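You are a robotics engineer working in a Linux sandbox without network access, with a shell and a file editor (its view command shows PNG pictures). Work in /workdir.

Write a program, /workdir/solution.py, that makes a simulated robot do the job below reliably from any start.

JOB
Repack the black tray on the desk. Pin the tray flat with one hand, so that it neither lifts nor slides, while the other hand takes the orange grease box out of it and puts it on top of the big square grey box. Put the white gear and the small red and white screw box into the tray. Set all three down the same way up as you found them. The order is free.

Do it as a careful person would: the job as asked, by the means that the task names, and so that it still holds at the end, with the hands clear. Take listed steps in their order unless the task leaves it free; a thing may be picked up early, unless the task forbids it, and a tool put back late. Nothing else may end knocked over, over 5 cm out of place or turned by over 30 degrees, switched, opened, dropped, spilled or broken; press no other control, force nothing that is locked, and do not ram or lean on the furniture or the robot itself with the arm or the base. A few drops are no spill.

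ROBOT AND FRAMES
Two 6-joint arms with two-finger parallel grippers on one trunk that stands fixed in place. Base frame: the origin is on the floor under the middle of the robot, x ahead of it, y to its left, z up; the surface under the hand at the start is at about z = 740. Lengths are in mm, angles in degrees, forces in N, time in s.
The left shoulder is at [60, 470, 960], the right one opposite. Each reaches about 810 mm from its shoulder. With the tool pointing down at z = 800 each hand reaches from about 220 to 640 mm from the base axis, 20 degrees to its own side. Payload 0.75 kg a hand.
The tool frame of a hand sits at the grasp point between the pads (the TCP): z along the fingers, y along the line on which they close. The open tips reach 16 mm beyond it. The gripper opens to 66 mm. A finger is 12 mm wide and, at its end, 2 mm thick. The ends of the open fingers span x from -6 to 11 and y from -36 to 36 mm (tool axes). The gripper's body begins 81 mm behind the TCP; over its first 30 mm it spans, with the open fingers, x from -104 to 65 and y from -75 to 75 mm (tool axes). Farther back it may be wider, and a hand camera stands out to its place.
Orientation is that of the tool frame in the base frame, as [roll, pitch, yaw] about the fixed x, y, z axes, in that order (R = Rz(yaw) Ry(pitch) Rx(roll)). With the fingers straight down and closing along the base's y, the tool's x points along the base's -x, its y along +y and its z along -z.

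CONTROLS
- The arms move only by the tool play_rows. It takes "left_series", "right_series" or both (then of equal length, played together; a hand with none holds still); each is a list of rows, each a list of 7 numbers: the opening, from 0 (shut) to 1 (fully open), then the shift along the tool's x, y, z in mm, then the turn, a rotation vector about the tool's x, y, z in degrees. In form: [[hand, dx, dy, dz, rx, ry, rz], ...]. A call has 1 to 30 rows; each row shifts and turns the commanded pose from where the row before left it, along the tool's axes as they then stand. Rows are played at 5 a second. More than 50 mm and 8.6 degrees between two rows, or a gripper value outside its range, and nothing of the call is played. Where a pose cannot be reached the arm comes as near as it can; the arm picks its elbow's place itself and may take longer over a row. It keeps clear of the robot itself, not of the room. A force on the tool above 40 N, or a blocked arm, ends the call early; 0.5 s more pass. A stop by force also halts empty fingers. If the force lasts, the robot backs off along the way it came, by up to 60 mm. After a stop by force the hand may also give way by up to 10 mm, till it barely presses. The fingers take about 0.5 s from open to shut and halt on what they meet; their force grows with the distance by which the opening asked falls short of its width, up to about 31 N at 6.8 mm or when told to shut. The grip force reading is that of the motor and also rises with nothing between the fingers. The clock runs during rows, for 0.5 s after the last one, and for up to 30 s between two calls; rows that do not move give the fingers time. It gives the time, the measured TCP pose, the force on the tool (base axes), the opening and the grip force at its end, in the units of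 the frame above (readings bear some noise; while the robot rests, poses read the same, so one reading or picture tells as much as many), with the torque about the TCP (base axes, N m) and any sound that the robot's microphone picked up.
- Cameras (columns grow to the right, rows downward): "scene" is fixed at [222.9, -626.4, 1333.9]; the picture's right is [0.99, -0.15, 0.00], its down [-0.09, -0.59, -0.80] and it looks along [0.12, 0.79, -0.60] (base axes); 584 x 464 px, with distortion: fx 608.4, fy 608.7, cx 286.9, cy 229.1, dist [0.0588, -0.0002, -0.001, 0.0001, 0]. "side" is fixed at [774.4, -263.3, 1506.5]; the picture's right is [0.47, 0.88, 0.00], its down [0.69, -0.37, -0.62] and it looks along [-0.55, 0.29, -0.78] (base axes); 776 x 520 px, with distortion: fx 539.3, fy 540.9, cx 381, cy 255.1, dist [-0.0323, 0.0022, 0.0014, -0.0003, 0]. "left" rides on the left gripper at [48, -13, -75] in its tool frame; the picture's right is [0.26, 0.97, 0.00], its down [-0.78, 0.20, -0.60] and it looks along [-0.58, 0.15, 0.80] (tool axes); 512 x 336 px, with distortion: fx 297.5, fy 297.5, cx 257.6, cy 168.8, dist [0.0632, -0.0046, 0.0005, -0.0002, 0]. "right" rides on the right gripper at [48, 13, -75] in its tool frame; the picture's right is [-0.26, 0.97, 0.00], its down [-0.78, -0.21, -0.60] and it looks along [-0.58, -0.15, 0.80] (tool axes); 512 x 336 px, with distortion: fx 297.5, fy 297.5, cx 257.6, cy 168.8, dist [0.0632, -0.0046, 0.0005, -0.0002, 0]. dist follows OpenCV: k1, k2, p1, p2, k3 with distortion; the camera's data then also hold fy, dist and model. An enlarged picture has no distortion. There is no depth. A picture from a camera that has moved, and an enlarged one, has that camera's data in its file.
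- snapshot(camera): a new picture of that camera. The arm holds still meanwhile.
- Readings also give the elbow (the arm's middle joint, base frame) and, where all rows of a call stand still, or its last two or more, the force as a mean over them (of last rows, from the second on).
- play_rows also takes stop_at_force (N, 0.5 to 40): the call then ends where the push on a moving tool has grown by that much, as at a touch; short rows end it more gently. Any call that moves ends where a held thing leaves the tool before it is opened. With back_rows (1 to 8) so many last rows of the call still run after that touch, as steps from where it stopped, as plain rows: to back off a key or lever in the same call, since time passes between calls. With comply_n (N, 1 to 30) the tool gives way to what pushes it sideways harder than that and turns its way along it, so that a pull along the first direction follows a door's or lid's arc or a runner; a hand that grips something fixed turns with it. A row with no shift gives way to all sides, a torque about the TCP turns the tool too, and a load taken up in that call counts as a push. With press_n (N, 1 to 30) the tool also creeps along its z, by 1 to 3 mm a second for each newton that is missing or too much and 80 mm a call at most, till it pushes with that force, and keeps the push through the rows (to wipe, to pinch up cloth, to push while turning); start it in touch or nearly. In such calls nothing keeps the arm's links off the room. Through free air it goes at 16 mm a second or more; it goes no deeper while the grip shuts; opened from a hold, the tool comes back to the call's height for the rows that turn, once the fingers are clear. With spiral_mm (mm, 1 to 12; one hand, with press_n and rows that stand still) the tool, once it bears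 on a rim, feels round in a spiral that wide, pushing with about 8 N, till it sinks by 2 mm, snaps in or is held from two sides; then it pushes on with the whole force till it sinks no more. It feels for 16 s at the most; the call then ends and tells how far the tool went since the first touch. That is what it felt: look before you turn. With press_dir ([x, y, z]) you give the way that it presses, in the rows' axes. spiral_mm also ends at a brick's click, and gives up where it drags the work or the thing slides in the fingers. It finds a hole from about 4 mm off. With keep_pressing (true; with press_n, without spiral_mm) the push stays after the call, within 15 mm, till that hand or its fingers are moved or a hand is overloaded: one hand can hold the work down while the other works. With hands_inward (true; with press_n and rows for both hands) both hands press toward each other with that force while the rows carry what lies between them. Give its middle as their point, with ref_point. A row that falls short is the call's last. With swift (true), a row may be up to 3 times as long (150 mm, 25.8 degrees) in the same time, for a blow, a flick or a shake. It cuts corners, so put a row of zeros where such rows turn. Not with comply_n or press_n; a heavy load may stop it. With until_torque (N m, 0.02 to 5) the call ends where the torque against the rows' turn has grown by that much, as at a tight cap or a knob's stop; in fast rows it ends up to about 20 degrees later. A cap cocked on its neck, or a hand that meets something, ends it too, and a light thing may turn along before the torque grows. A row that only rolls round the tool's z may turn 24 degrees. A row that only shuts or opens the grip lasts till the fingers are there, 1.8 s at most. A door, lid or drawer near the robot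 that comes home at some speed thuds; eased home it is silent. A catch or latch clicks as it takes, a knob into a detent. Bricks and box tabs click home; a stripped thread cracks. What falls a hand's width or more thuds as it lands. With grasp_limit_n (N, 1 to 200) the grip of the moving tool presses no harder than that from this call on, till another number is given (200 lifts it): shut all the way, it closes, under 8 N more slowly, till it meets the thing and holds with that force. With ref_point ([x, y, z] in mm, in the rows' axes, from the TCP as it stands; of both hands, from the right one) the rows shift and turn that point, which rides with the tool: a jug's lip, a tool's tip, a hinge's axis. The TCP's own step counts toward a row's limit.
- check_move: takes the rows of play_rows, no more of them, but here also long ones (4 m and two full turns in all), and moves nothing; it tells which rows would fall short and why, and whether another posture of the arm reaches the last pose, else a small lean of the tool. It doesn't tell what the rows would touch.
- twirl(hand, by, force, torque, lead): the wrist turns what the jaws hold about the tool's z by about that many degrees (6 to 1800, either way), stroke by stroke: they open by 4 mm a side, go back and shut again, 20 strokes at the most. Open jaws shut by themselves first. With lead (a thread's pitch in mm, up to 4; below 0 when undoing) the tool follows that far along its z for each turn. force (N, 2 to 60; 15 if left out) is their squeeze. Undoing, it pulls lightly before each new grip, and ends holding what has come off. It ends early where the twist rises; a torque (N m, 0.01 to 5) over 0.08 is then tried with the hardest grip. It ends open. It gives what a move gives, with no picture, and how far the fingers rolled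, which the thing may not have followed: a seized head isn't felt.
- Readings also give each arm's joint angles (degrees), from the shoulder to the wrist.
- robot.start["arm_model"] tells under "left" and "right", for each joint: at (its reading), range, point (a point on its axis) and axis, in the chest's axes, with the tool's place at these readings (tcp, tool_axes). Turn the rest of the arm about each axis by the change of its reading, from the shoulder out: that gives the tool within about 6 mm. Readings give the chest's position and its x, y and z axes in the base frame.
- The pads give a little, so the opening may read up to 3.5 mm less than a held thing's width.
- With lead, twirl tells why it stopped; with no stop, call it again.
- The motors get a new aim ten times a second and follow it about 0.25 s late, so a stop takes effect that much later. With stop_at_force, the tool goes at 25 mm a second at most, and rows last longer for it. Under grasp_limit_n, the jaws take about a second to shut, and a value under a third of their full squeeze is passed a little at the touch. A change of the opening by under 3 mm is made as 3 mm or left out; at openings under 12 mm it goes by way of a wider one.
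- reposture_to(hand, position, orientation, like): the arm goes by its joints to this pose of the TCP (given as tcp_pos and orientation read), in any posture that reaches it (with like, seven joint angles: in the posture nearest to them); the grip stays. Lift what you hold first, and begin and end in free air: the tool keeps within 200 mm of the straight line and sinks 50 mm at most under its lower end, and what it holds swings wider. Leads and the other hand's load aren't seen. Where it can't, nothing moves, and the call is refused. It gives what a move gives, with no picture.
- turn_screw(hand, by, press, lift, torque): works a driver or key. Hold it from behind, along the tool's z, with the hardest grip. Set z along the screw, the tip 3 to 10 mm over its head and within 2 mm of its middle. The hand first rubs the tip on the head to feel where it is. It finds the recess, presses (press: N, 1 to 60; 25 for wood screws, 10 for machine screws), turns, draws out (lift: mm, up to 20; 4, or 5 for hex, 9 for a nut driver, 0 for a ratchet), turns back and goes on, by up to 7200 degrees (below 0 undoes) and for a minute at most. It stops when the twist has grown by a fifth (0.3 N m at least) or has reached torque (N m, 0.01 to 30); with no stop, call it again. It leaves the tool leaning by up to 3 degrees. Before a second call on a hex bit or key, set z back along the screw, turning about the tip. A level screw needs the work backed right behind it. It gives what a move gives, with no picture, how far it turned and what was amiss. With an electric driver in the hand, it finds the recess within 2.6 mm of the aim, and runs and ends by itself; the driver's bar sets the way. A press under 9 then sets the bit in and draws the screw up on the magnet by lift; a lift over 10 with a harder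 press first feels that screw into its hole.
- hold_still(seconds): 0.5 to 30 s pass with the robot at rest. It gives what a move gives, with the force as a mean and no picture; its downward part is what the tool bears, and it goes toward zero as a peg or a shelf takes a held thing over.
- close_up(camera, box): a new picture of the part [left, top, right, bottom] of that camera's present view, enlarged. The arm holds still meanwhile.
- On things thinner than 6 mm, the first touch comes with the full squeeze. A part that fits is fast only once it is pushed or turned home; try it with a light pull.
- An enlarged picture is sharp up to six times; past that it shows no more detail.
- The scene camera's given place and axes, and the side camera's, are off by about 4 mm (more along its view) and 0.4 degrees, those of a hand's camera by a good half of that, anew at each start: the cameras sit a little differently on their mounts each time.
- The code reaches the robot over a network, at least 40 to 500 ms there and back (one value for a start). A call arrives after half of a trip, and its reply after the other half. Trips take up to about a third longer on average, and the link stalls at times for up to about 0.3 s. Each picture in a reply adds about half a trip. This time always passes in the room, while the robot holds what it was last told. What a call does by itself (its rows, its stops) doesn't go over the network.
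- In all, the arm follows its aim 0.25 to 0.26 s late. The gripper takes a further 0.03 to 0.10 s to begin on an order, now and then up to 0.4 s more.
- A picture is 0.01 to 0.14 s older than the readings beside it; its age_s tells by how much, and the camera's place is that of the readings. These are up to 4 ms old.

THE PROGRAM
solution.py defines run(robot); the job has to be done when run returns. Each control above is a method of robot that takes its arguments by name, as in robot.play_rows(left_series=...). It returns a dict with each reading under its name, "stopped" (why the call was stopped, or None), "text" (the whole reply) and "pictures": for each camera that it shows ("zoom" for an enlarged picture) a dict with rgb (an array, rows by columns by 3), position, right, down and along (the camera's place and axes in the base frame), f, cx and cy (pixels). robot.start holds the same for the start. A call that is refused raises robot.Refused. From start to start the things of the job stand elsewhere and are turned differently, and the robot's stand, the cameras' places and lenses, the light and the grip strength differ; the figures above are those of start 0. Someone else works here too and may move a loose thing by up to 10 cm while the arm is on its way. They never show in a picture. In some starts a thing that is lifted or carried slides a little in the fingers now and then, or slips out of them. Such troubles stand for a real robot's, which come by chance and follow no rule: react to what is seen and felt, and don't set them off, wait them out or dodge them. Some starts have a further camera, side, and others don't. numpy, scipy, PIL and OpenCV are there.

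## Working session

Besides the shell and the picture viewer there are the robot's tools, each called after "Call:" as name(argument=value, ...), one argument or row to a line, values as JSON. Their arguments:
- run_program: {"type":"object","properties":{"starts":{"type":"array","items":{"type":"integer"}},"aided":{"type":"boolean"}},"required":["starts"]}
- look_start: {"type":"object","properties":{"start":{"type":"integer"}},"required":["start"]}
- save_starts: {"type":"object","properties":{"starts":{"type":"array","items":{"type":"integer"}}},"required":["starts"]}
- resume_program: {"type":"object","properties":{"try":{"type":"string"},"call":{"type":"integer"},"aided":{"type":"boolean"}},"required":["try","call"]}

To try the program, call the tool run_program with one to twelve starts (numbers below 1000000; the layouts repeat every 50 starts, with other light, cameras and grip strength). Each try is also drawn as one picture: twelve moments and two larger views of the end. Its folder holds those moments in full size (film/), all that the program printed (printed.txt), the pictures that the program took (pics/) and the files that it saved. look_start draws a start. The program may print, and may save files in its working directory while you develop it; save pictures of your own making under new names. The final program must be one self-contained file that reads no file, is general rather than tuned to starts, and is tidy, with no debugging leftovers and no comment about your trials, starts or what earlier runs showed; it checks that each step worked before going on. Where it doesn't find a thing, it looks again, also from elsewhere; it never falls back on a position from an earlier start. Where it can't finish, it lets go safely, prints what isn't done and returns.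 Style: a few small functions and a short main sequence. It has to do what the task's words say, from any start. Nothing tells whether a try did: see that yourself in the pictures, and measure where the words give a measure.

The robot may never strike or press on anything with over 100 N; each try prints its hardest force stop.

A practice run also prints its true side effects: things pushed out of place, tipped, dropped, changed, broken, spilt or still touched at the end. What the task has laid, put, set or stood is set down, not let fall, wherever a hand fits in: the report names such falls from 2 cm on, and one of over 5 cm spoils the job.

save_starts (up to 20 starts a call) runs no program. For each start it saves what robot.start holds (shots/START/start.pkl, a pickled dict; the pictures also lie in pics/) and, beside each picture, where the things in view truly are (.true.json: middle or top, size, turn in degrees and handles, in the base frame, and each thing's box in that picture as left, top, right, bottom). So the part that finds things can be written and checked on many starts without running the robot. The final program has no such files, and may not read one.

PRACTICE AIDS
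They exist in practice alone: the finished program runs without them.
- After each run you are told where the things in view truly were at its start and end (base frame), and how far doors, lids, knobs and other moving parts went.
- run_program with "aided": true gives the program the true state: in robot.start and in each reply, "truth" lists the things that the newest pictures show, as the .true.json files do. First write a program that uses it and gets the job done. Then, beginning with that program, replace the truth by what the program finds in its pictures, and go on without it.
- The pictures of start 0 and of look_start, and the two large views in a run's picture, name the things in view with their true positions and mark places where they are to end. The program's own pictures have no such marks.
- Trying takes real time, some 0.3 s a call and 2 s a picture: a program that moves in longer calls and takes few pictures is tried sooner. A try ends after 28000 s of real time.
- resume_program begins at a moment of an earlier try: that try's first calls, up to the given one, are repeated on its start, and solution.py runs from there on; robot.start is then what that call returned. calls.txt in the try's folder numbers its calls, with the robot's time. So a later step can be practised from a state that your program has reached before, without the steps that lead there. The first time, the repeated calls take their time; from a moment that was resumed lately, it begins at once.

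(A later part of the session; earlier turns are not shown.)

```bash
cd /workdir/dev; cat p/a_geo.py p/b_vis.py
```

```text
"""Repack the tray: pin it, move the grease box onto the grey box, put the gear and the screw box in.

Lengths are in mm, angles in degrees. A pose of a hand is [x, y, z, heading, lean, tilt]: the
fingers hang down, close across the heading, and swing toward the heading by the tilt.
"""
from copy import copy, deepcopy
from dataclasses import dataclass, replace
from functools import cached_property

import cv2
import numpy as np
from scipy.spatial.distance import cdist
from scipy.spatial.transform import Rotation

DESK = 740.
OPEN = 66.
TIPS = 16.      # beyond the TCP
UP = np.array([0, 0, 1., 0, 0, 0])
CROSS = {name: np.cross(np.eye(3), axis) for name, axis in zip('XYZ', np.eye(3))}


class Setback(Exception):
    """A step did not work."""


class Overload(Setback):
    """A force stopped a hand."""


# ---------------------------------------------------------------- shapes

def rot(axes, *angles):
    """Rotation matrices for turns about the named axes in a row; the angles may be arrays."""
    R = np.eye(3)
    for axis, angle in zip(axes, angles):
        K, a = CROSS[axis], np.radians(angle)[..., None, None]
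        R = R @ (np.eye(3) + np.sin(a) * K + (1 - np.cos(a)) * (K @ K))
    return R


def tool_axes(pose):
    return rot('ZXY', pose[..., 3], pose[..., 4], 180 - pose[..., 5])


def pose_of(tcp, axes):
    angles = Rotation.from_matrix(axes.reshape(-1, 3, 3)).as_euler('ZXY', degrees=True)
    heading, lean, pitch = angles.T.reshape(3, *tcp.shape[:-1])
    return np.concatenate([tcp, np.stack([heading, lean, wrap(180 - pitch)], -1)], -1)


def wrap(angle, period=360):
    return (angle + period / 2) % period - period / 2


def grid(*values):
    """All combinations of the values, one to a row."""
    return np.stack(np.meshgrid(*values, indexing='ij'), -1).reshape(-1, len(values)).astype(float)


@dataclass(frozen=True)
class Block:
    """A prism with rounded corners, hollow if it has a wall. Its own axes start in the middle of its foot."""
    size: tuple
    x: float = 0.
    y: float = 0.
    foot: float = DESK
    yaw: float = 0.
    corner: float = 0.
    wall: float = 0.
    name: str = ''
    lean: float = 0.
    tilt: float = 0.

    @cached_property
    def axes(self):
        return rot('ZXY', self.yaw, self.lean, self.tilt)

    @property
    def origin(self):
        return np.array([self.x, self.y, self.foot])

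    @property
    def top(self):
        return self.foot + self.size[2]

    @property
    def dip(self):
        """How far its lowest corner lies under the middle of its foot."""
        return np.abs(self.axes[2, :2]) @ self.size[:2] / 2

    @property
    def seat(self):
        """The height at which things stand in or on it."""
        return self.foot + (self.wall or self.size[2])

    def place(self, points):
        return points @ self.axes.T + self.origin

    def local(self, points):
        return (points - self.origin) @ self.axes

    def place_hand(self, holds):
        return pose_of(self.place(holds[..., :3]), self.axes @ tool_axes(holds))

    def local_hand(self, poses):
        return pose_of(self.local(poses[..., :3]), self.axes.T @ tool_axes(poses))

    def held_at(self, pose, hold):
        """Where it is when a hand at this pose has this hold on it."""
        axes = tool_axes(pose) @ tool_axes(hold).T
        yaw, lean, tilt = Rotation.from_matrix(axes).as_euler('ZXY', degrees=True)
        x, y, foot = pose[:3] - axes @ hold[:3]
        return replace(self, x=x, y=y, foot=foot, yaw=yaw, lean=lean, tilt=tilt)

    def corners(self):
        return grid([-.5, 0, .5], [-.5, 0, .5], [0, 1]) * self.size

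    def margin(self, q):
        """How far points in its own axes lie outside its footprint."""
        u, v = (np.abs(q[..., k]) - self.size[k] / 2 + self.corner for k in range(2))
        return np.hypot(np.maximum(u, 0), np.maximum(v, 0)) + np.minimum(np.maximum(u, v), 0) - self.corner

    def outside(self, points):
        return self.margin(self.local(points))

    def distance(self, points):
        q = self.local(points)
        u = np.abs(self.margin(q) + self.wall / 2) - self.wall / 2 if self.wall else self.margin(q)
        v = np.maximum(-q[..., 2], q[..., 2] - self.size[2])
        return np.hypot(np.maximum(u, 0), np.maximum(v, 0)) + np.minimum(np.maximum(u, v), 0)


@dataclass
class Balls:
    centres: np.ndarray
    radii: np.ndarray
    name: str = 'arm'

    def grown(self, margin):
        return replace(self, radii=self.radii + margin)

    def distance(self, p):
        radii = np.broadcast_to(self.radii, self.centres.shape[:-1]).ravel()
        return (cdist(p.reshape(-1, 3), self.centres.reshape(-1, 3)) - radii).min(1).reshape(p.shape[:-1])


TRAY, GREASE, GREY, SCREWS, GEAR = 'tray', 'grease box', 'grey box', 'screw box', 'gear'
SHAPES = {GREY: Block((115, 115, 40), name=GREY),
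          SCREWS: Block((70, 50, 25), foot=DESK + 3, name=SCREWS),
          GREASE: Block((40, 100, 34), foot=DESK + 4, name=GREASE),
          GEAR: Block((52, 52, 12), foot=DESK + 3, corner=26, name=GEAR),
          TRAY: Block((195, 170, 32), corner=10, wall=4, name=TRAY)}


def landmark(tray):
    """The middle of the tray's far wall. The robot's stand varies, so the room is measured from there."""
    return tray.place(tray.corners())[:, 0].max(), tray.y


def relay(x, y):
    """A free patch of the desk that both hands reach. The edge of the mat runs across its middle."""
    return Block((160, 280, 3), x - 268, y - 98)


def furniture(x, y):
    """Zones to keep out of."""
    def zone(x0, x1, y0, y1, top, corner=0, foot=DESK):
        return Block((x1 - x0, y1 - y0, top - foot), x + (x0 + x1) / 2, y + (y0 + y1) / 2, foot, 0, corner)
    return [Block((3000, 3000, 100), foot=DESK - 100),                  # desk
            Block((440, 1230, 55), -35, 0, 780),                        # the robot's platform
            zone(-146, 245, 123, 470, 1300),                            # printer
            zone(-188, -130, 150, 190, 1110, foot=980),                 # its handle
            zone(-165, 260, 106, 480, 785),                             # its plinth
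            zone(10, 210, -141, 59, 905, 100),                          # whisky stand
            zone(45, 175, -106, 24, 1130, 65),                          # decanter
            zone(-290, -120, -512, -342, 960, 85),                      # plush cat: head,
            zone(-300, -25, -1000, -362, 900, 80),                      # body
            zone(-350, -245, -447, -322, 790, 40)]                      # and paw


# ---------------------------------------------------------------- seeing

# The upper faces as patches (half width, from, to, colour), and the mix of colours that shows each best.
FACES = {GREY: [(58, -58, 58, (212, 200, 180)), (58, 26, 58, (142, 146, 150)), (47, 32, 49, (190, 190, 190)),
                (49, -15, 15, (100, 95, 88)), (44, -46, -28, (180, 170, 153))],
         GREASE: [(20, -50, 50, (232, 155, 80)), (20, 22, 50, (243, 130, 52)), (17, -6, 6, (125, 90, 55)),
                  (15, -38, -25, (205, 140, 78))],
         SCREWS: [(35, -25, 25, (245, 240, 230)), (35, 11, 25, (210, 100, 95)), (20, -8, 8, (125, 122, 118)),
                  (25, -19, -12, (210, 205, 197))],
         GEAR: [(26, -26, 26, (225, 218, 205))]}
MIXES = {GREY: (0, .5, .5), GREASE: (1, 0, -.5), SCREWS: (0, 1, 0), GEAR: (0, .5, .5), TRAY: (1, 0, -.5)}
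PACKED = np.array([-62, 10, 0])     # the tray's middle, seen from a grease box that is packed along an end wall
SYMMETRY = {GREY: 90, GREASE: 180, SCREWS: 180, GEAR: 30, TRAY: 180}
HANDS = 'left', 'right'

# What is unknown, and by how much: a camera's turn and shift on its mount; for a hand also the errors of
# its joint readings and the shift of its shoulder; and a thing's turn and place.
FIXED_CAMERA = [.4, .4, .4, 3.5, 3.5, 6]
HAND_CAMERA = [.25, .25, .25, 2.5, 2.5, 3.5] + [.6, .5, .6, 4, 1.8, 3] + [4, 4, 4]
DOUBTS = {'scene': FIXED_CAMERA, 'side': FIXED_CAMERA, **dict.fromkeys(HANDS, HAND_CAMERA), **dict.fromkeys(SHAPES, [1] * 6)}
SLOTS = {name: np.arange(end - len(DOUBTS[name]), end) for name, end in zip(DOUBTS, np.cumsum([*map(len, DOUBTS.values())]))}


class World:
    """One Gaussian over all that is unknown."""

    def __init__(self):
        root = np.diag(np.concatenate([*DOUBTS.values()]))
        for hand in HANDS:      # the readings of waist and forearm err in ways that nearly cancel at the fingertips
            root[SLOTS[hand][6], SLOTS[hand][9]] = -1.1
        self.mean, self.cov, self.known = np.zeros(len(root)), root @ root.T, set()

    def error(self, camera, state=None):
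        return (self.mean if state is None else state)[SLOTS[camera]]

    def thing(self, name, state=None):
        lean, tilt, yaw, x, y, lowest = (self.mean if state is None else state)[SLOTS[name]]
        thing = replace(SHAPES[name], x=x, y=y, yaw=yaw, lean=lean, tilt=tilt)
        return replace(thing, foot=lowest + thing.dip)

    def things(self, but=None):
        return [self.thing(name) for name in SHAPES if name in self.known and name != but]

    def put(self, thing, doubt, wobble=.05, height=1):
        """Forget what was known of a thing, and believe it to be here."""
        slot = SLOTS[thing.name]
        self.mean[slot] = thing.lean, thing.tilt, thing.yaw, thing.x, thing.y, thing.foot - thing.dip
        self.cov[slot], self.cov[:, slot] = 0, 0
        self.cov[slot, slot] = np.array([wobble, wobble, doubt, doubt, doubt, height])**2
        self.known.add(thing.name)

    def drift(self, hand, amount):
        """The errors of an arm's readings change a little as it moves, and more under a load."""
        slot = SLOTS[hand][6:]
        self.cov[slot, slot] += (amount * np.array([.3, .3, .3, 1, 1, 1, 3, 3, 3]))**2


class View:
    """A picture, with the parts of the robot that may stand in its way."""

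    def __init__(self, world, camera, picture, arms):
        self.world, self.camera, self.picture = world, camera, picture
        self.arm = next((copy(arm) for arm in arms if arm.name == camera), None)
        gain = np.clip(225 / np.percentile(picture['rgb'][..., 0], 98), 1, 1.4)
        self.image = cv2.GaussianBlur((picture['rgb'] * gain).astype(np.float32), (0, 0), .7)
        self.mount = picture['position'], np.array([picture[key] for key in ('right', 'down', 'along')]).T
        if self.arm:
            tcp, axes, _ = self.arm.forward(self.arm.q)
            self.mount = (self.mount[0] - tcp) @ axes, axes.T @ self.mount[1]
        hiding = [arm.shape() for arm in arms]
        self.hiding = Balls(self.local(np.vstack([b.centres for b in hiding])), np.hstack([b.radii for b in hiding]) + 1.5)

    def frame(self, state=None):
        """The camera's true place and axes."""
        error, (eye, axes) = self.world.error(self.camera, state), self.mount
        if self.arm:
            tcp, tool, _ = self.arm.truly(self.arm.q, state)
            eye, axes = tcp + tool @ eye, tool @ axes
        return eye + axes @ error[3:6], axes @ Rotation.from_rotvec(error[:3], degrees=True).as_matrix()

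    def local(self, points, state=None):
        eye, axes = self.frame(state)
        return (points - eye) @ axes

    def pixels(self, points, state=None):
        p, lens = self.local(points, state), self.picture
        u = p[..., :2] / np.maximum(p[..., 2:], 1)
        r = np.minimum((u * u).sum(-1, keepdims=True), 3)
        return u * (1 + lens['dist'][0] * r + lens['dist'][1] * r * r) * [lens['f'], lens['fy']] + [lens['cx'], lens['cy']]

    def colours(self, pixels):
        flat = pixels.reshape(len(pixels), -1, 2).astype(np.float32)
        return cv2.remap(self.image, flat, None, cv2.INTER_LINEAR, borderMode=cv2.BORDER_REPLICATE).reshape(*pixels.shape[:-1], 3)

    def shows(self, points, blocks=(), state=None):
        """Which points are in the picture and hidden neither by the robot nor by the blocks."""
        u, rays = self.pixels(points, state), self.local(points, state)
        seen = ((u > 3) & (u < np.array(self.image.shape[1::-1]) - 4)).all(-1)
        far = np.linalg.norm(rays, axis=-1, keepdims=True)
        centres, radii = self.hiding.centres, self.hiding.radii
        ahead = rays / far @ centres.T
        seen &= ~(((centres**2).sum(1) - ahead**2 < radii**2) & (ahead > radii) & (ahead < far)).any(-1)
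        back = (self.frame(state)[0] - points) / far
        for block in blocks:
            seen &= block.distance(points + np.multiply.outer(np.arange(3, 90, 3), back)).min(0) > -.2
        return seen


def smear(image, kernel):
    return cv2.filter2D(image.astype(np.float32), -1, kernel.astype(np.float32), borderType=cv2.BORDER_CONSTANT)


def slopes(image):
    """The gradient of a picture, as complex numbers."""
    down, right = np.gradient(cv2.GaussianBlur(image, (0, 0), .8), axis=(0, 1))
    return down + 1j * right


def overlap(field, pattern):
    return smear(field.real, pattern.real) + smear(field.imag, pattern.imag)


def paint(name, points):
    """How a thing and its surroundings look from above, at points in its own axes."""
    rgb = np.zeros(points.shape)
    for half, low, high, colour in FACES[name]:
        rgb[(np.abs(points[..., 0]) <= half) & (points[..., 1] >= low) & (points[..., 1] <= high)] = colour
    rgb[SHAPES[name].margin(points) > -2.5 * (name == GEAR)] = 80, 70, 60
    return rgb


def match_face(view, thing, ground, patch, yaws):
    """For each yaw, a map of how well the print on a thing's upper face fits."""
    def outlines(rgb):
        return slopes(np.sqrt(np.abs(rgb @ MIXES[thing.name])))
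    rgb, seen = view.colours(view.pixels(ground)), view.shows(ground)
    directions = seen * outlines(rgb) / np.hypot(np.abs(outlines(rgb)), .25)
    core = np.linalg.norm(patch, axis=-1) < min(thing.size[:2]) / 2.2
    mean = np.abs(smear(rgb * seen[..., None], core) / (smear(seen, core)[..., None] + 1e-3))
    cast = np.log((mean + 25) / (paint(thing.name, patch)[core].mean(0) + 25))
    likeness = np.exp(-cast.var(-1) / .25**2 - (cast.mean(-1) / .8)**2)
    for yaw in yaws:
        pattern = outlines(paint(thing.name, patch @ rot('Z', yaw)))
        yield likeness * overlap(directions, pattern / np.abs(pattern).sum())


def match_walls(view, tray, ground, patch, yaws):
    """For each yaw, a map of how well the upper and lower edges of the tray's walls fit round a dark floor."""
    others = view.world.things(but=TRAY)
    lines, bright = 0, 1
    for layer in ground, ground - [0, 0, tray.top - tray.seat]:
        rgb, seen = view.colours(view.pixels(layer)), view.shows(layer, others)
        slope = slopes(np.log(rgb + 10))
        lines += seen * (slope**2).mean(-1) / ((np.abs(slope)**2).mean(-1) + .04**2)
        bright = np.minimum(bright, seen * np.maximum(rgb @ MIXES[TRAY] / 25 - 2, 0))
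    for yaw in yaws:
        margin = tray.margin(patch @ rot('Z', yaw))
        band, floor = np.exp(-(margin / 3 + 1)**2), margin < -6
        score = overlap(lines, band * (slopes(margin) / 3)**2 / band.sum() / 2) - smear(bright, floor / floor.sum())
        for box in others:      # of two near fits, take the one that has the grease box packed along a wall
            if box.name == GREASE and abs(wrap(box.yaw - yaw, 180)) < 5:
                score += .2 * np.exp(-((ground - box.place(PACKED))[..., :2]**2).sum(-1) / 6**2)
        yield score


def search(view, thing, reach):
    """Match a thing against the picture as if seen from above; yields the best places."""
    def square(half):
        return grid(*[np.arange(-half, half + 1) * 3] * 2, 0).reshape(2 * half + 1, -1, 3)
    rim = int(np.hypot(*thing.size[:2]) / 6) + 3
    rise = thing.axes[:, 2] * thing.size[2]
    ground = square(int(reach / 3) + rim) + thing.origin + rise
    yaws = {GEAR: [0], TRAY: np.arange(0, 180, 3)}.get(thing.name, np.arange(0, 360, 7.5))
    scores = np.array(list((match_walls if thing.wall else match_face)(view, thing, ground, square(rim), yaws)))
    scores, ground = scores[:, rim:-rim, rim:-rim], ground[rim:-rim, rim:-rim]
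    for _ in range(1 if thing.wall else 5):
        k, i, j = np.unravel_index(scores.argmax(), scores.shape)
        search.score = scores[k, i, j]  #DBG
        if scores[k, i, j] > (.5 if thing.wall else .35):
            yield replace(thing, x=ground[i, j, 0] - rise[0], y=ground[i, j, 1] - rise[1], yaw=yaws[k])
        scores[:, np.linalg.norm(ground - ground[i, j], axis=-1) < 20] = 0


def edges(thing, eye):
    """Short pieces of a thing's upper and lower outline that can be seen from a point, clockwise in its own axes."""
    if thing.name == GEAR:
        angles = -(np.arange(0, 390, 30)[:, None] + [-10, -3.5, 3.5, 10]).ravel()[:49]
        teeth = np.resize([20.5, 26, 26, 20.5], (49, 1)) * rot('Z', angles)[..., 0] + [0, 0, thing.size[2]]
        return np.stack([teeth[:-1], teeth[1:]], 1)
    halves = [(thing.size[k % 2] / 2, thing.size[1 - k % 2] / 2 - thing.corner) for k in range(4)]
    lines = [np.linspace([a, b, 0], [a, -b, 0], int(b / 5) + 1) @ rot('Z', -90 * k) for k, (a, b) in enumerate(halves)]
    pieces = np.vstack([np.stack([line[:-1], line[1:]], 1) for line in lines])
    facing = np.cross(pieces[:, 1] - pieces[:, 0], thing.local(eye) - pieces[:, 0])[:, 2] > 0
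    if not thing.wall:
        return np.vstack([pieces + [0, 0, thing.size[2]], pieces[facing]])
    inner = pieces * (1 - 2 * thing.wall / np.array(thing.size))
    rim = (pieces + inner) / 2 + [0, 0, thing.size[2]]
    return np.vstack([rim, pieces[facing] + [0, 0, 1], inner[~facing] + [0, 0, thing.wall]])


def fit(view, world, guess):
    """Pull a thing's outline onto the picture's edges. Gives the share that fits and the new mean and covariance."""
    name = guess.name
    free = np.r_[SLOTS[view.camera], SLOTS[name]]
    prior, state = np.linalg.inv(world.cov), world.mean.copy()
    state[SLOTS[name][3:5]] = guess.x, guess.y
    state[SLOTS[name][2]] += wrap(guess.yaw - state[SLOTS[name][2]], SYMMETRY[name])
    pieces = edges(world.thing(name, state), view.frame()[0])

    def middles(state):
        return view.pixels(world.thing(name, state).place(pieces.mean(1)), state)
    for span in np.array([9, 6, 4, 2.5, 2]) * (.6 if guess.corner else 1):
        thing = world.thing(name, state)
        points = thing.place(pieces)
        seen = view.shows(points.mean(1), world.things(but=name), state)
        start, end = np.moveaxis(view.pixels(points, state), 1, 0)
        normals = (end - start)[:, ::-1] * [1, -1] / (np.linalg.norm(end - start, axis=1, keepdims=True) + 1e-9)
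        scale = view.picture['f'] / np.linalg.norm(view.local(points.mean((0, 1)), state))
        offsets = np.linspace(-1.5, 1.5, 41) * max(span * scale, 2)
        across = normals[:, None, None]
        strips = np.linspace(start, end, 9, axis=1)[:, 1:-1, None] + offsets[:, None] * across
        step = np.sqrt(view.colours(strips + .8 * across)) - np.sqrt(view.colours(strips - .8 * across))
        strength = np.linalg.norm(step.mean(1), axis=-1) * (3 if name == TRAY else 1)
        peaks = (strength >= np.roll(strength, 1, 1)) & (strength >= np.roll(strength, -1, 1))
        best = (peaks * np.sqrt(strength) * np.exp(-(1.2 * offsets / offsets[-1])**2)).argmax(1)
        trust = seen * np.clip(strength[np.arange(len(best)), best] / 1.2, 0, 1)**2
        goals, noise = (start + end) / 2 + offsets[best, None] * normals, max(span * scale / 3, .7)
        now, J = middles(state), np.zeros((len(pieces), len(state)))
        for k in free:
            J[:, k] = ((middles(state + .02 * (np.arange(len(state)) == k)) - now) * normals).sum(1) / .02
        for _ in range(4):
            miss = ((goals - middles(state)) * normals).sum(1)
            weights = trust / (noise**2 + miss**2) / (10 if name == TRAY else 3)
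            cov = np.linalg.inv(J.T * weights @ J + prior)
            state = state + cov @ (J.T * weights @ miss - prior @ (state - world.mean))
    hits = trust * (np.abs(miss) < max(scale * (1 + guess.wall / 4), 1))
    fit.dbg = (start, end, seen, hits)  #DBG
    return hits.sum() / max(seen.sum(), len(pieces) * (.6 if name == TRAY else .3)), state, cov


def mismatch(view, world, name, state):
    """How much the colours on a thing's upper face differ from its print, whichever way round it is."""
    thing, shape = world.thing(name, state), SHAPES[name]
    xs, ys = (np.arange(-side / 2, side / 2, 1.5) for side in shape.size[:2])
    points = grid(xs, ys, 0).reshape(len(xs), len(ys), 3)
    face = thing.place(points + [0, 0, shape.size[2]])
    seen = view.shows(face, world.things(but=name) + [thing], state) & (shape.margin(points) < -2 - shape.corner / 5)
    if seen.mean() < .15:
        return .3 if np.linalg.norm(thing.origin - view.world.thing(name).origin) < 10 else 1

    def tones(rgb):
        blurred = cv2.GaussianBlur(np.dstack([rgb, seen]) * seen[..., None].astype(float), (0, 0), 2)[seen]
        return np.log(25 + blurred[:, :3] / blurred[:, 3:])
    actual = tones(view.colours(view.pixels(face, state)))
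    differences = [actual - tones(paint(name, points @ rot('Z', yaw))) for yaw in range(0, 360, max(SYMMETRY[name], 90))]
    return min(np.hypot(d.std(), d.mean() / 5) for d in differences)


def suppositions(view, guess):
    """Beliefs to start a fit from: the thing stands where it did, it was moved, the hand's error has changed, it lies askew."""
    known, by_hand = guess.name in view.world.known, view.camera in HANDS
    for rank, possible in enumerate([known, True, known and by_hand, by_hand and guess.name not in (TRAY, GREY)]):
        if possible:
            belief = deepcopy(view.world)
            if rank % 2:
                belief.put(guess, 40, *[12, 2.5] * (rank == 3))
            if rank == 2:
                belief.drift(view.camera, 1)
            yield rank - (not known), belief


def recognise(view, thing, reach):
    """Look for a thing within reach of where it is thought to be, and take in what the picture tells."""
    world, name, best = view.world, thing.name, (.6, None)
    for guess in search(view, thing, reach) if reach else [thing]:
        for rank, belief in suppositions(view, guess):
            turns = (0, 10, 20) if name == GEAR else (0,)
            fits = [fit(view, belief, replace(guess, yaw=guess.yaw + turn)) for turn in turns]
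            share, mean, cov = max(fits, key=lambda result: result[0])
            surprise = (mean - belief.mean) @ np.linalg.solve(belief.cov, mean - belief.mean)
            wrong = 0 if name == TRAY else mismatch(view, belief, name, mean)
            recognise.dbg.append((getattr(search, 'score', 0) if reach else 0, rank, share, surprise, wrong))  #DBG
            if share - wrong - .05 * rank > best[0] and surprise < 30:
                best = share - wrong - .05 * rank, (mean, cov, belief.known)
                recognise.fit = fit.dbg  #DBG
            if best[0] > .76:
                break
        if best[0] > .7:
            break
    if best[1]:
        world.mean, world.cov, world.known = best[1]
    return bool(best[1])


def align(view, but=()):
    """Learn a camera's errors from the known boxes and the tray, as far as it shows them."""
    for thing in view.world.things():
        if thing.name not in (GEAR, *but) and view.shows(thing.place(thing.corners())).mean() > .6:
            recognise(view, view.world.thing(thing.name), 45)
```

```bash
cd /workdir; sed -n 1,75p runs/025_start329/log.txt | cut -c1-230; cat dev/summ.py
```

```text
  1     0 see#1 scene grey box 330 OK (0.72 0 0.91 0 0.10) at [284 329 740 317] err [-1.4 6.0 0.0 -0.4]
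  1     0 see#2 scene screw box 330 OK (0.89 0 1.00 0 0.10) at [281 3 743 25] err [-0.4 4.2 0.1 -0.7]
  1     0 see#3 scene grease box 330 OK (0.90 0 1.00 0 0.10) at [479 108 744 270] err [-0.6 3.1 0.1 -0.4]
  1     0 see#4 scene gear 330 OK (0.92 0 0.79 0 0.07) at [377 -83 743 17] err [0.1 4.7 0.1 3.2]
  1     0 see#5 scene tray 330 OK (0.91 0 0.81 0 0.00) at [490 172 740 90] err [0.5 5.3 -0.0 -0.2]
  2     8   move l [240 300 1020 -50 0 0] off [-0.6 0.2 2.2 0.2 0.0 0.5] F [9 -11 4] w 66.0  e119
  3    12   move r [140 -240 1020 60 0 0] off [-1.1 -2.9 2.3 0.2 -0.1 1.0] F [5 12 5] w 66.0  e120
  3    12 grip l 66.0 -> 66.0 force 0.1
  4    14   move l [239 343 939 -40 0 -10] off [0.4 -0.8 -2.1 -0.3 0.2 -0.5] F [2 -2 9] w 66.0  e130
  5    14 see#6 left grey box 130 OK (0.85 0 0.93 1 0.08) at [287 325 740 317] j [-0.1 -0.0 0.1 0.1 -0.9 1.1 -0.4 1.2 -1.0] err [1.6 1.9 -0.0 -0.4]
  5    14 see#7 left tray 45 OK (0.59 0 0.71 0 0.00) (0.59 1 0.73 0 0.00) (0.59 2 0.75 0 0.00) at [490 170 740 90] j [-0.3 -0.0 0.1 0.5 -0.6 0.8 -0.1 1.4 -0.8] err [0.2 2.8 0.1 -0.2]
  6    16   move l [240 300 1020 -50 0 0] off [-0.2 1.0 2.2 0.0 0.1 0.3] F [1 1 -11] w 66.0  e118
  6    16 grip r 66.0 -> 66.0 force 0.1
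  7    21   move r [396 1 905 60 0 20] off [1.3 1.2 -9.6 -0.1 0.3 -1.4] F [-15 -18 -0] w 66.0  e69
  8    21 see#8 right grease box 130 OK (0.84 0 0.97 4 0.09) at [481 104 744 270] j [0.8 -0.2 -0.3 -0.6 -1.2 -2.5 -1.2 2.2 1.0] err [0.8 -1.4 0.1 -0.3]
  8    21 see#9 right tray 45 OK (0.75 0 0.85 1 0.00) at [492 168 740 90] j [0.7 -0.2 -0.3 -0.4 -1.3 -2.7 -1.4 1.7 1.0] err [1.9 1.3 0.2 -0.1]
  8    21 plan_pinned 4.3 pin [409 83 780 14 26 56] grasp [478 104 779 -0 0 14] land [286 321 815 92 0 14]
  9    26 grip r 0 -> 0.0 force 16.8
 10    30   move r [409 83 825 14 26 56] off [-3.4 -2.8 -2.7 -0.1 -0.5 -0.5] F [2 4 5] w 0.0  e79
 11    32   move r [409 83 805 14 26 56] off [0.8 0.2 0.7 0.0 -0.1 -0.0] F [-8 -16 8] w 0.0  e77
 12    33   move r [409 83 790 14 26 56] off [1.7 1.4 5.6 0.2 0.4 0.7] F [-6 -18 12] w 0.0  e76
 13    33 TRAY hover [491.0, 168.0, 756.0] -90.0 [740.0, 772.0] None [410.4 84.4 795.4 14.0 26.0 57.0] [-6 -18 12] pic 13
 14    36 press {'right_mean force': [-3.5, -9.02, 11.52], 'right_still pressing with': 8}
 14    36 press_down [411.6 86.1 795.5 14.3 27.0 58.2] F [-1 -2 11]
 14    36 PRINT the fingers missed the tray
 14    36 grip l 66.0 -> 66.0 force 0.1
 14    36 grip l 66.0 -> 66.0 force 0.1
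 15    37   move r [429 113 860 14 27 58] off [-5.0 -6.2 -24.7 -0.8 -1.6 -2.0] F [-2 -4 -6] w 0.0  e67
 16    38   move r [429 113 860 14 27 58] off [-0.0 0.8 -0.7 0.2 -0.2 -0.0] F [-2 -2 -9] w 0.0  e66
 17    44   move r [140 -240 1020 60 0 0] off [-2.0 -1.3 4.0 -0.3 0.0 1.8] F [6 12 5] w 0.0  e120
 18    45 grip r 66.0 -> 65.8 force 0.0
 19    45 see#10 scene grey box 0 OK (0.00 0 0.90 0 0.09) at [286 323 740 317] err [1.4 0.4 -0.3 -0.3]
 19    45 see#11 scene screw box 0 OK (0.00 0 1.00 0 0.10) at [283 -1 743 25] err [2.0 -0.5 0.1 -0.6]
 19    45 see#12 scene grease box 0 OK (0.00 0 0.16 1 0.11) (0.00 1 1.00 0 0.10) at [483 107 744 270] err [1.5 -0.7 0.1 -0.4]
 19    45 see#13 scene gear 0 OK (0.00 0 0.77 0 0.07) (0.00 1 0.79 0 0.07) at [379 -88 743 17] err [1.8 0.4 0.3 3.3]
 19    45 see#14 scene tray 20 OK (0.87 0 0.46 0 0.00) (0.87 1 0.81 0 0.00) at [494 172 740 90] err [2.3 1.6 0.1 -0.3]
 19    45 grip l 66.0 -> 66.0 force 0.0
 20    48   move l [240 339 939 -40 0 -10] off [-0.0 1.7 -5.7 0.1 0.2 -1.2] F [0 -0 7] w 66.0  e130
 21    48 see#15 left grey box 130 OK (0.84 0 0.93 0 0.09) at [287 323 739 317] j [-0.3 0.0 0.0 0.5 -0.8 0.8 0.6 0.8 -0.9] err [1.8 0.3 -0.6 -0.3]
 22    51   move l [240 300 1020 -50 0 0] off [-2.8 0.1 2.0 -0.2 -0.0 0.4] F [2 -0 -10] w 66.0  e119
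 22    51 grip r 66.0 -> 65.8 force 0.0
 23    55   move r [400 2 905 60 0 20] off [0.8 -0.5 -9.8 -0.2 0.4 -1.1] F [-14 -17 -1] w 65.8  e69
 24    55 see#16 right grease box 130 OK (0.86 0 0.94 0 0.10) at [484 107 744 270] j [0.7 -0.2 -0.3 -0.5 -1.4 -2.6 -1.1 1.9 1.0] err [1.7 -0.8 0.1 -0.3]
 24    55 see#17 right tray 45 OK (0.74 0 0.88 0 0.00) at [495 171 740 90] j [0.7 -0.3 -0.3 -0.5 -1.3 -2.6 -1.2 1.8 1.2] err [2.8 1.5 -0.0 -0.2]
 24    55 plan_pinned 4.3 pin [411 86 780 14 26 56] grasp [481 107 779 -0 0 14] land [287 320 814 92 0 14]
 25    60 grip r 0 -> 0.0 force 17.5
 26    64   move r [411 86 825 14 26 56] off [0.4 -1.6 -0.7 -0.2 -0.4 -0.2] F [-0 1 4] w 0.0  e76
 27    66   move r [411 86 805 14 26 56] off [-0.0 0.3 -0.7 0.3 -0.3 0.1] F [-7 -17 8] w 0.0  e76
 28    67   move r [411 86 790 14 26 56] off [1.0 1.8 6.7 0.4 0.5 0.9] F [-8 -16 11] w 0.0  e75
 29    67 TRAY hover [493.0, 171.0, 756.0] -90.0 [740.0, 772.0] None [412.5 88.2 796.3 14.1 26.1 57.2] [-8 -16 11] pic 29
 30    70 press {'right_mean force': [-4.13, -9.97, 12.34], 'right_still pressing with': 8}
 30    70 press_down [413.4 89.5 796.3 14.6 27.0 58.3] F [-2 -6 13]
 30    70 PRINT the fingers missed the tray
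 30    70 grip l 66.0 -> 66.0 force 0.0
 30    70 grip l 66.0 -> 66.0 force 0.0
 31    72   move r [430 116 860 15 27 58] off [-4.1 -6.2 -23.1 -1.1 -1.3 -2.2] F [-2 -4 -8] w 0.0  e66
 32    72   move r [430 116 860 15 27 58] off [0.3 0.7 -1.7 0.0 -0.3 0.0] F [-2 -1 -8] w 0.0  e64
 33    78   move r [140 -240 1020 60 0 0] off [-0.5 -4.0 4.3 0.1 0.0 1.8] F [6 12 4] w 0.0  e121
 34    79 grip r 66.0 -> 66.0 force 0.1
 35    79 see#18 scene grey box 0 OK (0.00 0 0.89 0 0.09) at [287 323 739 317] err [2.0 0.2 -0.6 -0.3]
 35    79 see#19 scene screw box 0 OK (0.00 0 1.00 0 0.09) at [284 -2 743 25] err [2.7 -0.7 0.2 -0.6]
 35    79 see#20 scene grease box 0 OK (0.00 0 0.06 1 0.11) (0.00 1 1.00 0 0.10) at [486 110 744 269] err [1.4 -0.8 0.2 -0.5]
 35    79 see#21 scene gear 0 OK (0.00 0 0.79 0 0.07) (0.00 1 0.79 0 0.07) at [379 -88 743 17] err [2.5 0.1 0.4 3.4]
 35    79 see#22 scene tray 20 OK (0.88 0 0.36 0 0.00) (0.88 1 0.74 0 0.00) at [497 175 740 90] err [2.3 1.6 -0.1 -0.5]
 35    79 grip l 66.0 -> 66.0 force 0.1
 36    82   move l [240 339 939 -40 0 -10] off [0.1 1.8 -6.2 0.5 0.0 -0.9] F [-0 -3 8] w 66.0  e130
 37    82 see#23 left grey box 130 OK (0.84 0 0.95 0 0.09) at [287 323 739 317] j [-0.3 0.0 0.0 0.5 -0.8 0.8 0.6 0.9 -1.0] err [2.2 0.1 -0.7 -0.3]
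 38    85   move l [240 300 1020 -50 0 0] off [-1.6 1.6 2.3 0.2 0.0 0.5] F [2 0 -10] w 66.0  e119
 38    85 grip r 66.0 -> 66.0 force 0.1
 39    89   move r [403 5 905 60 0 20] off [2.8 0.8 -10.3 -0.1 0.3 -1.0] F [-6 -7 1] w 66.0  e67
 40    89 see#24 right grease box 130 OK (0.84 0 1.00 0 0.11) at [487 110 744 270] j [0.7 -0.2 -0.3 -0.6 -1.3 -2.6 -1.0 1.9 1.1] err [1.5 -0.9 0.3 -0.4]
 40    89 see#25 right tray 45 OK (0.74 0 0.86 0 0.00) at [498 174 740 90] j [0.7 -0.2 -0.3 -0.6 -1.3 -2.6 -1.1 1.9 1.3] err [2.6 1.5 -0.1 -0.4]
 40    89 plan_pinned 4.3 pin [414 90 780 14 26 56] grasp [484 110 779 -0 0 14] land [287 320 814 92 0 14]
 41    95 grip r 0 -> 0.0 force 17.2
 42    99   move r [414 90 825 14 26 56] off [-1.1 -2.0 0.8 -0.1 -0.5 -0.1] F [2 6 4] w 0.0  e75
import sys,glob,re,numpy as np
for d in sorted(glob.glob(f'/workdir/runs/{sys.argv[1]}*'),key=lambda s:int(s.split('start')[-1])):
    L=open(d+'/log.txt').read().splitlines(); out=[]; tray=[]; nos=[]
    for l in L:
        w=l.split(None,2); body=w[2] if len(w)>2 else l
        if body.startswith(('PRINT','STOPPED','TEXT')) and 'PRINT stopped' not in body or 'Error' in l: out.append(f'   {w[0]} '+re.sub(r'\(the readings.*|; the commanded.*','',body)[:130])
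        if body.startswith('TRAY'):
            m=re.match(r'TRAY (\w+) \[(.*?)\] (\S+) \[(.*?)\] (\S+)',body); tray.append((m[1],np.array(eval(m[2]))[:2],float(m[3]),m[4]))
        if body.startswith('see#') and ' NO ' in body and ' 0 NO' not in body:
            m=re.match(r'see#(\d+) (\w+) (\w+)',body); nos.append(f'{m[1]}:{m[2][:2]}-{m[3][:4]}')
        if body.startswith('plan_pinned'): pin=np.array(re.search(r'pin \[(.*?)\]',body)[1].split(),float) if 'pin [' in body else None
        if body.startswith('press_down'): tray.append(('dz',np.array(re.search(r'\[(.*?)\]',body)[1].split(),float)[2]-pin[2]))
    t0=next((t for t in tray if t[0]!='dz'),None)
    print(d.split('/')[-1],L[-1].split()[:2],' '.join(f'dz{t[1]:.0f}' if t[0]=='dz' else f'{t[0][0]}{np.linalg.norm(t[1]-t0[1]):.0f}/{t[2]-t0[2]:.0f}' for t in tray),'| NO',' '.join(nos)); 
    for o in out[:12]: print(o)
```

```bash
cd /workdir/dev; export OMP_NUM_THREADS=1 OPENBLAS_NUM_THREADS=1; ls; ls ../runs | tr '\n' ' '; for r in 019 020 021 022 023 025; do python summ.py $r 2>/dev/null | grep start | cut -c1-150; done; cat pinpics.py
```

```text
build.sh
cal.pkl
cols.py
e1.py
e2.py
e3.py
ed.py
exp1.py
exp2.py
exp3.py
exp4.py
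exp5.py
exp_fr.py
exp_rel.py
feas.py
final_v1.py
fr.py
grease.pkl
grip.py
hooks.py
hotend.pkl
kin.py
lg.sh
lib.py
main.py
mkset.py
mock.out
mock.py
mock1.out
mock2.out
odd.png
p
p_old1
p_old2
p_old3
p_old4
p_old5
pinpics.py
printed.pkl
replay.py
room.py
screw.pkl
set.pkl
sh2.py
sheet.py
sheet0.png
sheet1.png
sheet2.png
sheet3.png
smoke.py
summ.py
t13.py
t5.py
t6.py
t7.py
t8.py
t9.py
t_acc.py
t_acc2.py
t_acc3.py
t_acc4.py
t_cal.py
t_cal2.py
t_coarse.py
t_dbg.py
t_fit.py
t_fr.py
t_lay.py
t_p2.py
t_pin.py
t_plan.py
t_room.py
t_seq.py
t_seq2.py
t_start.py
t_tray.py
t_vis.py
t_wire.py
tool.pkl
tops.py
v.png
v12.png
v2.png
vis.py
vis_ncc.py
004_start0 005_start0 006_start12 006_start2 006_start3 007_start1 007_start12 007_start17 008_start2 009_start2 010_start2 011_start2 012_start32 012_start4 012_start7 013_start32 013_start7 014_start7 015_start2 015_start32 015_start7 016_start2 016_start3 016_start7 017_start2 017_start32 017_start7 018_start102 018_start105 018_start107 018_start113 018_start118 018_start127 018_start132 018_start133 018_start139 018_start147 019_start100 019_start102 019_start105 019_start118 019_start137 019_start139 020_start100 020_start105 021_start150 021_start155 021_start159 021_start163 021_start168 021_start175 021_start177 021_start182 021_start184 021_start197 022_start150 022_start159 022_start163 022_start177 023_start206 023_start208 023_start210 023_start214 023_start216 023_start221 023_start224 023_start226 023_start230 023_start243 023_start245 023_start246 024_start311 024_start315 024_start319 024_start320 024_start322 024_start323 024_start328 024_start329 024_start331 024_start335 025_start322 025_start329 025_start335 019_start100 ['184', '404'] h0/0 dz-4 p0/0 h1/0 dz-2 p1/0 h1/0 dz-1 p2/0 t2/0 s2/0 u2/0 | NO 1:sc-grey 14:sc-grey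 26:sc-grey 40:le-grey 57:sc-grey 60:
019_start102 ['90', '164'] h0/0 dz4 p1/0 t0/0 s0/0 u1/0 | NO 
019_start105 ['227', '505'] h0/0 dz-1 p0/0 h0/0 dz4 p1/0 h1/0 dz4 p0/0 t1/0 s1/0 u2/1 | NO 19:ri-tray 28:le-tray 30:ri-tray 35:le-grey
019_start118 ['164', '310'] h0/0 dz5 p3/0 t3/0 s4/0 u1/1 | NO 4:sc-gear 30:sc-grea
019_start137 ['120', '278'] h0/0 dz-1 p1/0 t1/0 s1/0 u1/0 | NO 2:sc-scre 15:le-grey
019_start139 ['295', '583'] h0/0 dz-2 p0/0 h1/0 dz-2 p1/0 t1/0 s1/0 u4/0 | NO 2:sc-scre 12:le-grea 14:sc-grey 16:sc-scre 22:si-grey 29:le-tray 31:ri-t
021_start150 ['189', '406'] h0/0 dz-2 p0/0 h1/0 dz-3 p1/0 t1/0 s1/0 u3/0 | NO 3:sc-grea 4:sc-gear 5:sc-tray 14:le-grea 18:sc-grea 27:ri-tray 32:le-gre
021_start155 ['226', '408'] h0/0 dz-5 p0/0 h1/0 dz-0 p1/0 t1/0 s1/0 u1/0 | NO 7:le-tray 24:le-grey 30:sc-grey 40:sc-grey 55:sc-grey 77:sc-grey
021_start159 ['178', '347'] h0/0 dz0 p1/0 h1/0 dz-1 p1/0 t1/0 s1/0 u6/0 | NO 11:le-grea 15:sc-grea 19:si-grea 23:le-grea 25:sc-grea 28:le-grea 30:sc-g
021_start163 ['93', '182'] h0/0 dz-3 p0/0 t1/0 s1/0 u2/0 | NO 
021_start168 ['159', '288'] h0/0 dz-4 p1/0 h3/0 dz5 p3/0 t4/0 s4/0 u4/0 | NO 11:le-grea 15:sc-grea 22:ri-grea
021_start175 ['145', '257'] h0/0 dz-2 p1/0 t1/0 s1/0 u3/-1 | NO 51:sc-gear
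021_start177 ['147', '331'] h0/0 dz-7 p0/0 h2/0 dz-5 p1/0 t2/0 s2/0 u4/0 | NO 25:le-grey
021_start182 ['143', '284'] h0/0 dz-4 p0/0 t1/0 s1/0 u2/0 | NO 5:sc-tray 6:si-tray 7:sc-tray 8:si-tray 36:sc-scre 38:sc-grea 40:sc-gear 41:sc-tray 42:
021_start184 ['114', '200'] h0/0 dz-2 p0/0 t0/0 s0/0 u2/0 | NO 14:le-grey 27:ri-grey
021_start197 ['144', '307'] h0/0 dz0 p0/0 h2/0 dz9 p1/0 t1/0 s1/0 u2/0 | NO 11:le-grea 21:ri-tray 44:ri-grey
023_start206 ['125', '228'] h0/0 dz-4 p1/0 t1/-1 s1/-1 u1/-1 | NO 
023_start208 ['120', '207'] h0/0 dz2 p3/0 t2/0 s2/0 u0/0 | NO 
023_start210 ['129', '252'] h0/0 dz-0 p0/0 t1/0 s0/0 u1/0 | NO 7:le-tray 14:le-grey 18:le-scre 21:sc-scre 22:sc-scre 25:sc-gear 26:sc-gear 27:sc-tray 
023_start214 ['150', '292'] h0/0 dz-3 p1/0 h0/0 dz2 p0/0 t0/0 s0/0 u1/0 | NO 11:le-grea 13:sc-grey 14:sc-grey 16:sc-scre 17:sc-scre 19:sc-grea 20:sc-g
023_start216 ['130', '304'] h0/0 dz-3 p1/0 h2/0 dz4 p3/0 t3/0 s3/0 u2/0 | NO 9:ri-tray 11:le-grea 14:sc-scre 15:sc-scre 17:sc-grea 18:sc-grea 20:sc-tr
023_start221 ['92', '164'] h0/0 dz2 p1/0 t1/0 s1/0 u1/0 | NO 
023_start224 ['128', '284'] h0/0 dz4 p0/0 t1/0 s1/0 u1/0 | NO 18:le-scre 21:sc-scre 22:sc-scre 33:sc-scre 34:sc-scre 54:sc-tray 55:sc-tray 56:sc-tray 
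023_start226 ['128', '245'] h0/0 dz10 p0/0 t0/0 s0/0 u0/0 | NO 7:le-scre 14:le-grey 18:le-scre
023_start230 ['109', '186'] h0/0 dz-1 p1/0 t1/0 s1/1 u1/1 | NO 1:sc-grey 2:sc-scre 7:si-scre 8:sc-scre 9:si-scre 13:le-scre 14:sc-scre 18:le-scre 19:s
023_start243 ['151', '320'] h0/0 dz2 p1/0 h1/0 dz-3 p1/0 t2/1 s2/1 u2/1 | NO 11:le-grea 15:sc-grea 16:sc-grea 47:sc-scre 48:sc-scre 51:sc-gear 52:sc-g
023_start245 ['101', '202'] h0/0 dz1 p0/0 t1/0 s1/0 u1/0 | NO 5:sc-tray 28:sc-scre 29:sc-scre 32:sc-gear 33:sc-gear 34:sc-tray 35:sc-tray 36:sc-tray 3
023_start246 ['204', '361'] h0/0 dz-2 p1/0 t2/0 s2/0 u2/0 | NO 1:sc-grey 2:sc-scre 6:si-grey 7:si-scre 8:sc-grey 9:sc-scre 10:si-grey 11:si-scre 15:le
025_start322 ['123', '226'] h0/0 dz-6 p0/0 t1/0 s1/0 u5/0 | NO 5:sc-tray 32:sc-scre 33:sc-scre 36:sc-tray 37:sc-tray 38:sc-tray
025_start329 ['267', '511'] h0/0 dz16 h4/0 dz16 h9/0 dz16 h14/0 dz17 h15/0 dz17 h16/0 dz5 p16/0 t16/0 s16/0 u16/0 | NO 99:le-tray
025_start335 ['169', '344'] h0/0 dz8 p3/0 h3/0 dz6 p4/0 t4/0 s2/0 u2/0 | NO 11:le-grea 20:le-tray 27:le-grey
exec(open('/workdir/dev/replay.py').read())
ims=[]
for p in sys.argv[1:]:
  for d in views_of(p):
    if 'tag' in d:
        v,_=rebuild(d,'right'); im=(255*(d['picture']['rgb'][:,:,::-1]/255)**.6).astype(np.uint8).copy(); t=v.world.thing(TRAY)
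        for a,b in v.pixels(t.place(edges(t,v.frame()[0]))): 
            if np.abs([a,b]).max()<2000: cv2.line(im,tuple(a.astype(int)),tuple(b.astype(int)),(0,255,0),1,cv2.LINE_AA)
        cv2.putText(im,p+' '+d['tag'],(5,20),0,.6,(255,255,0),2); ims.append(im)
sheet(ims,2 if len(ims)<5 else 3)
```

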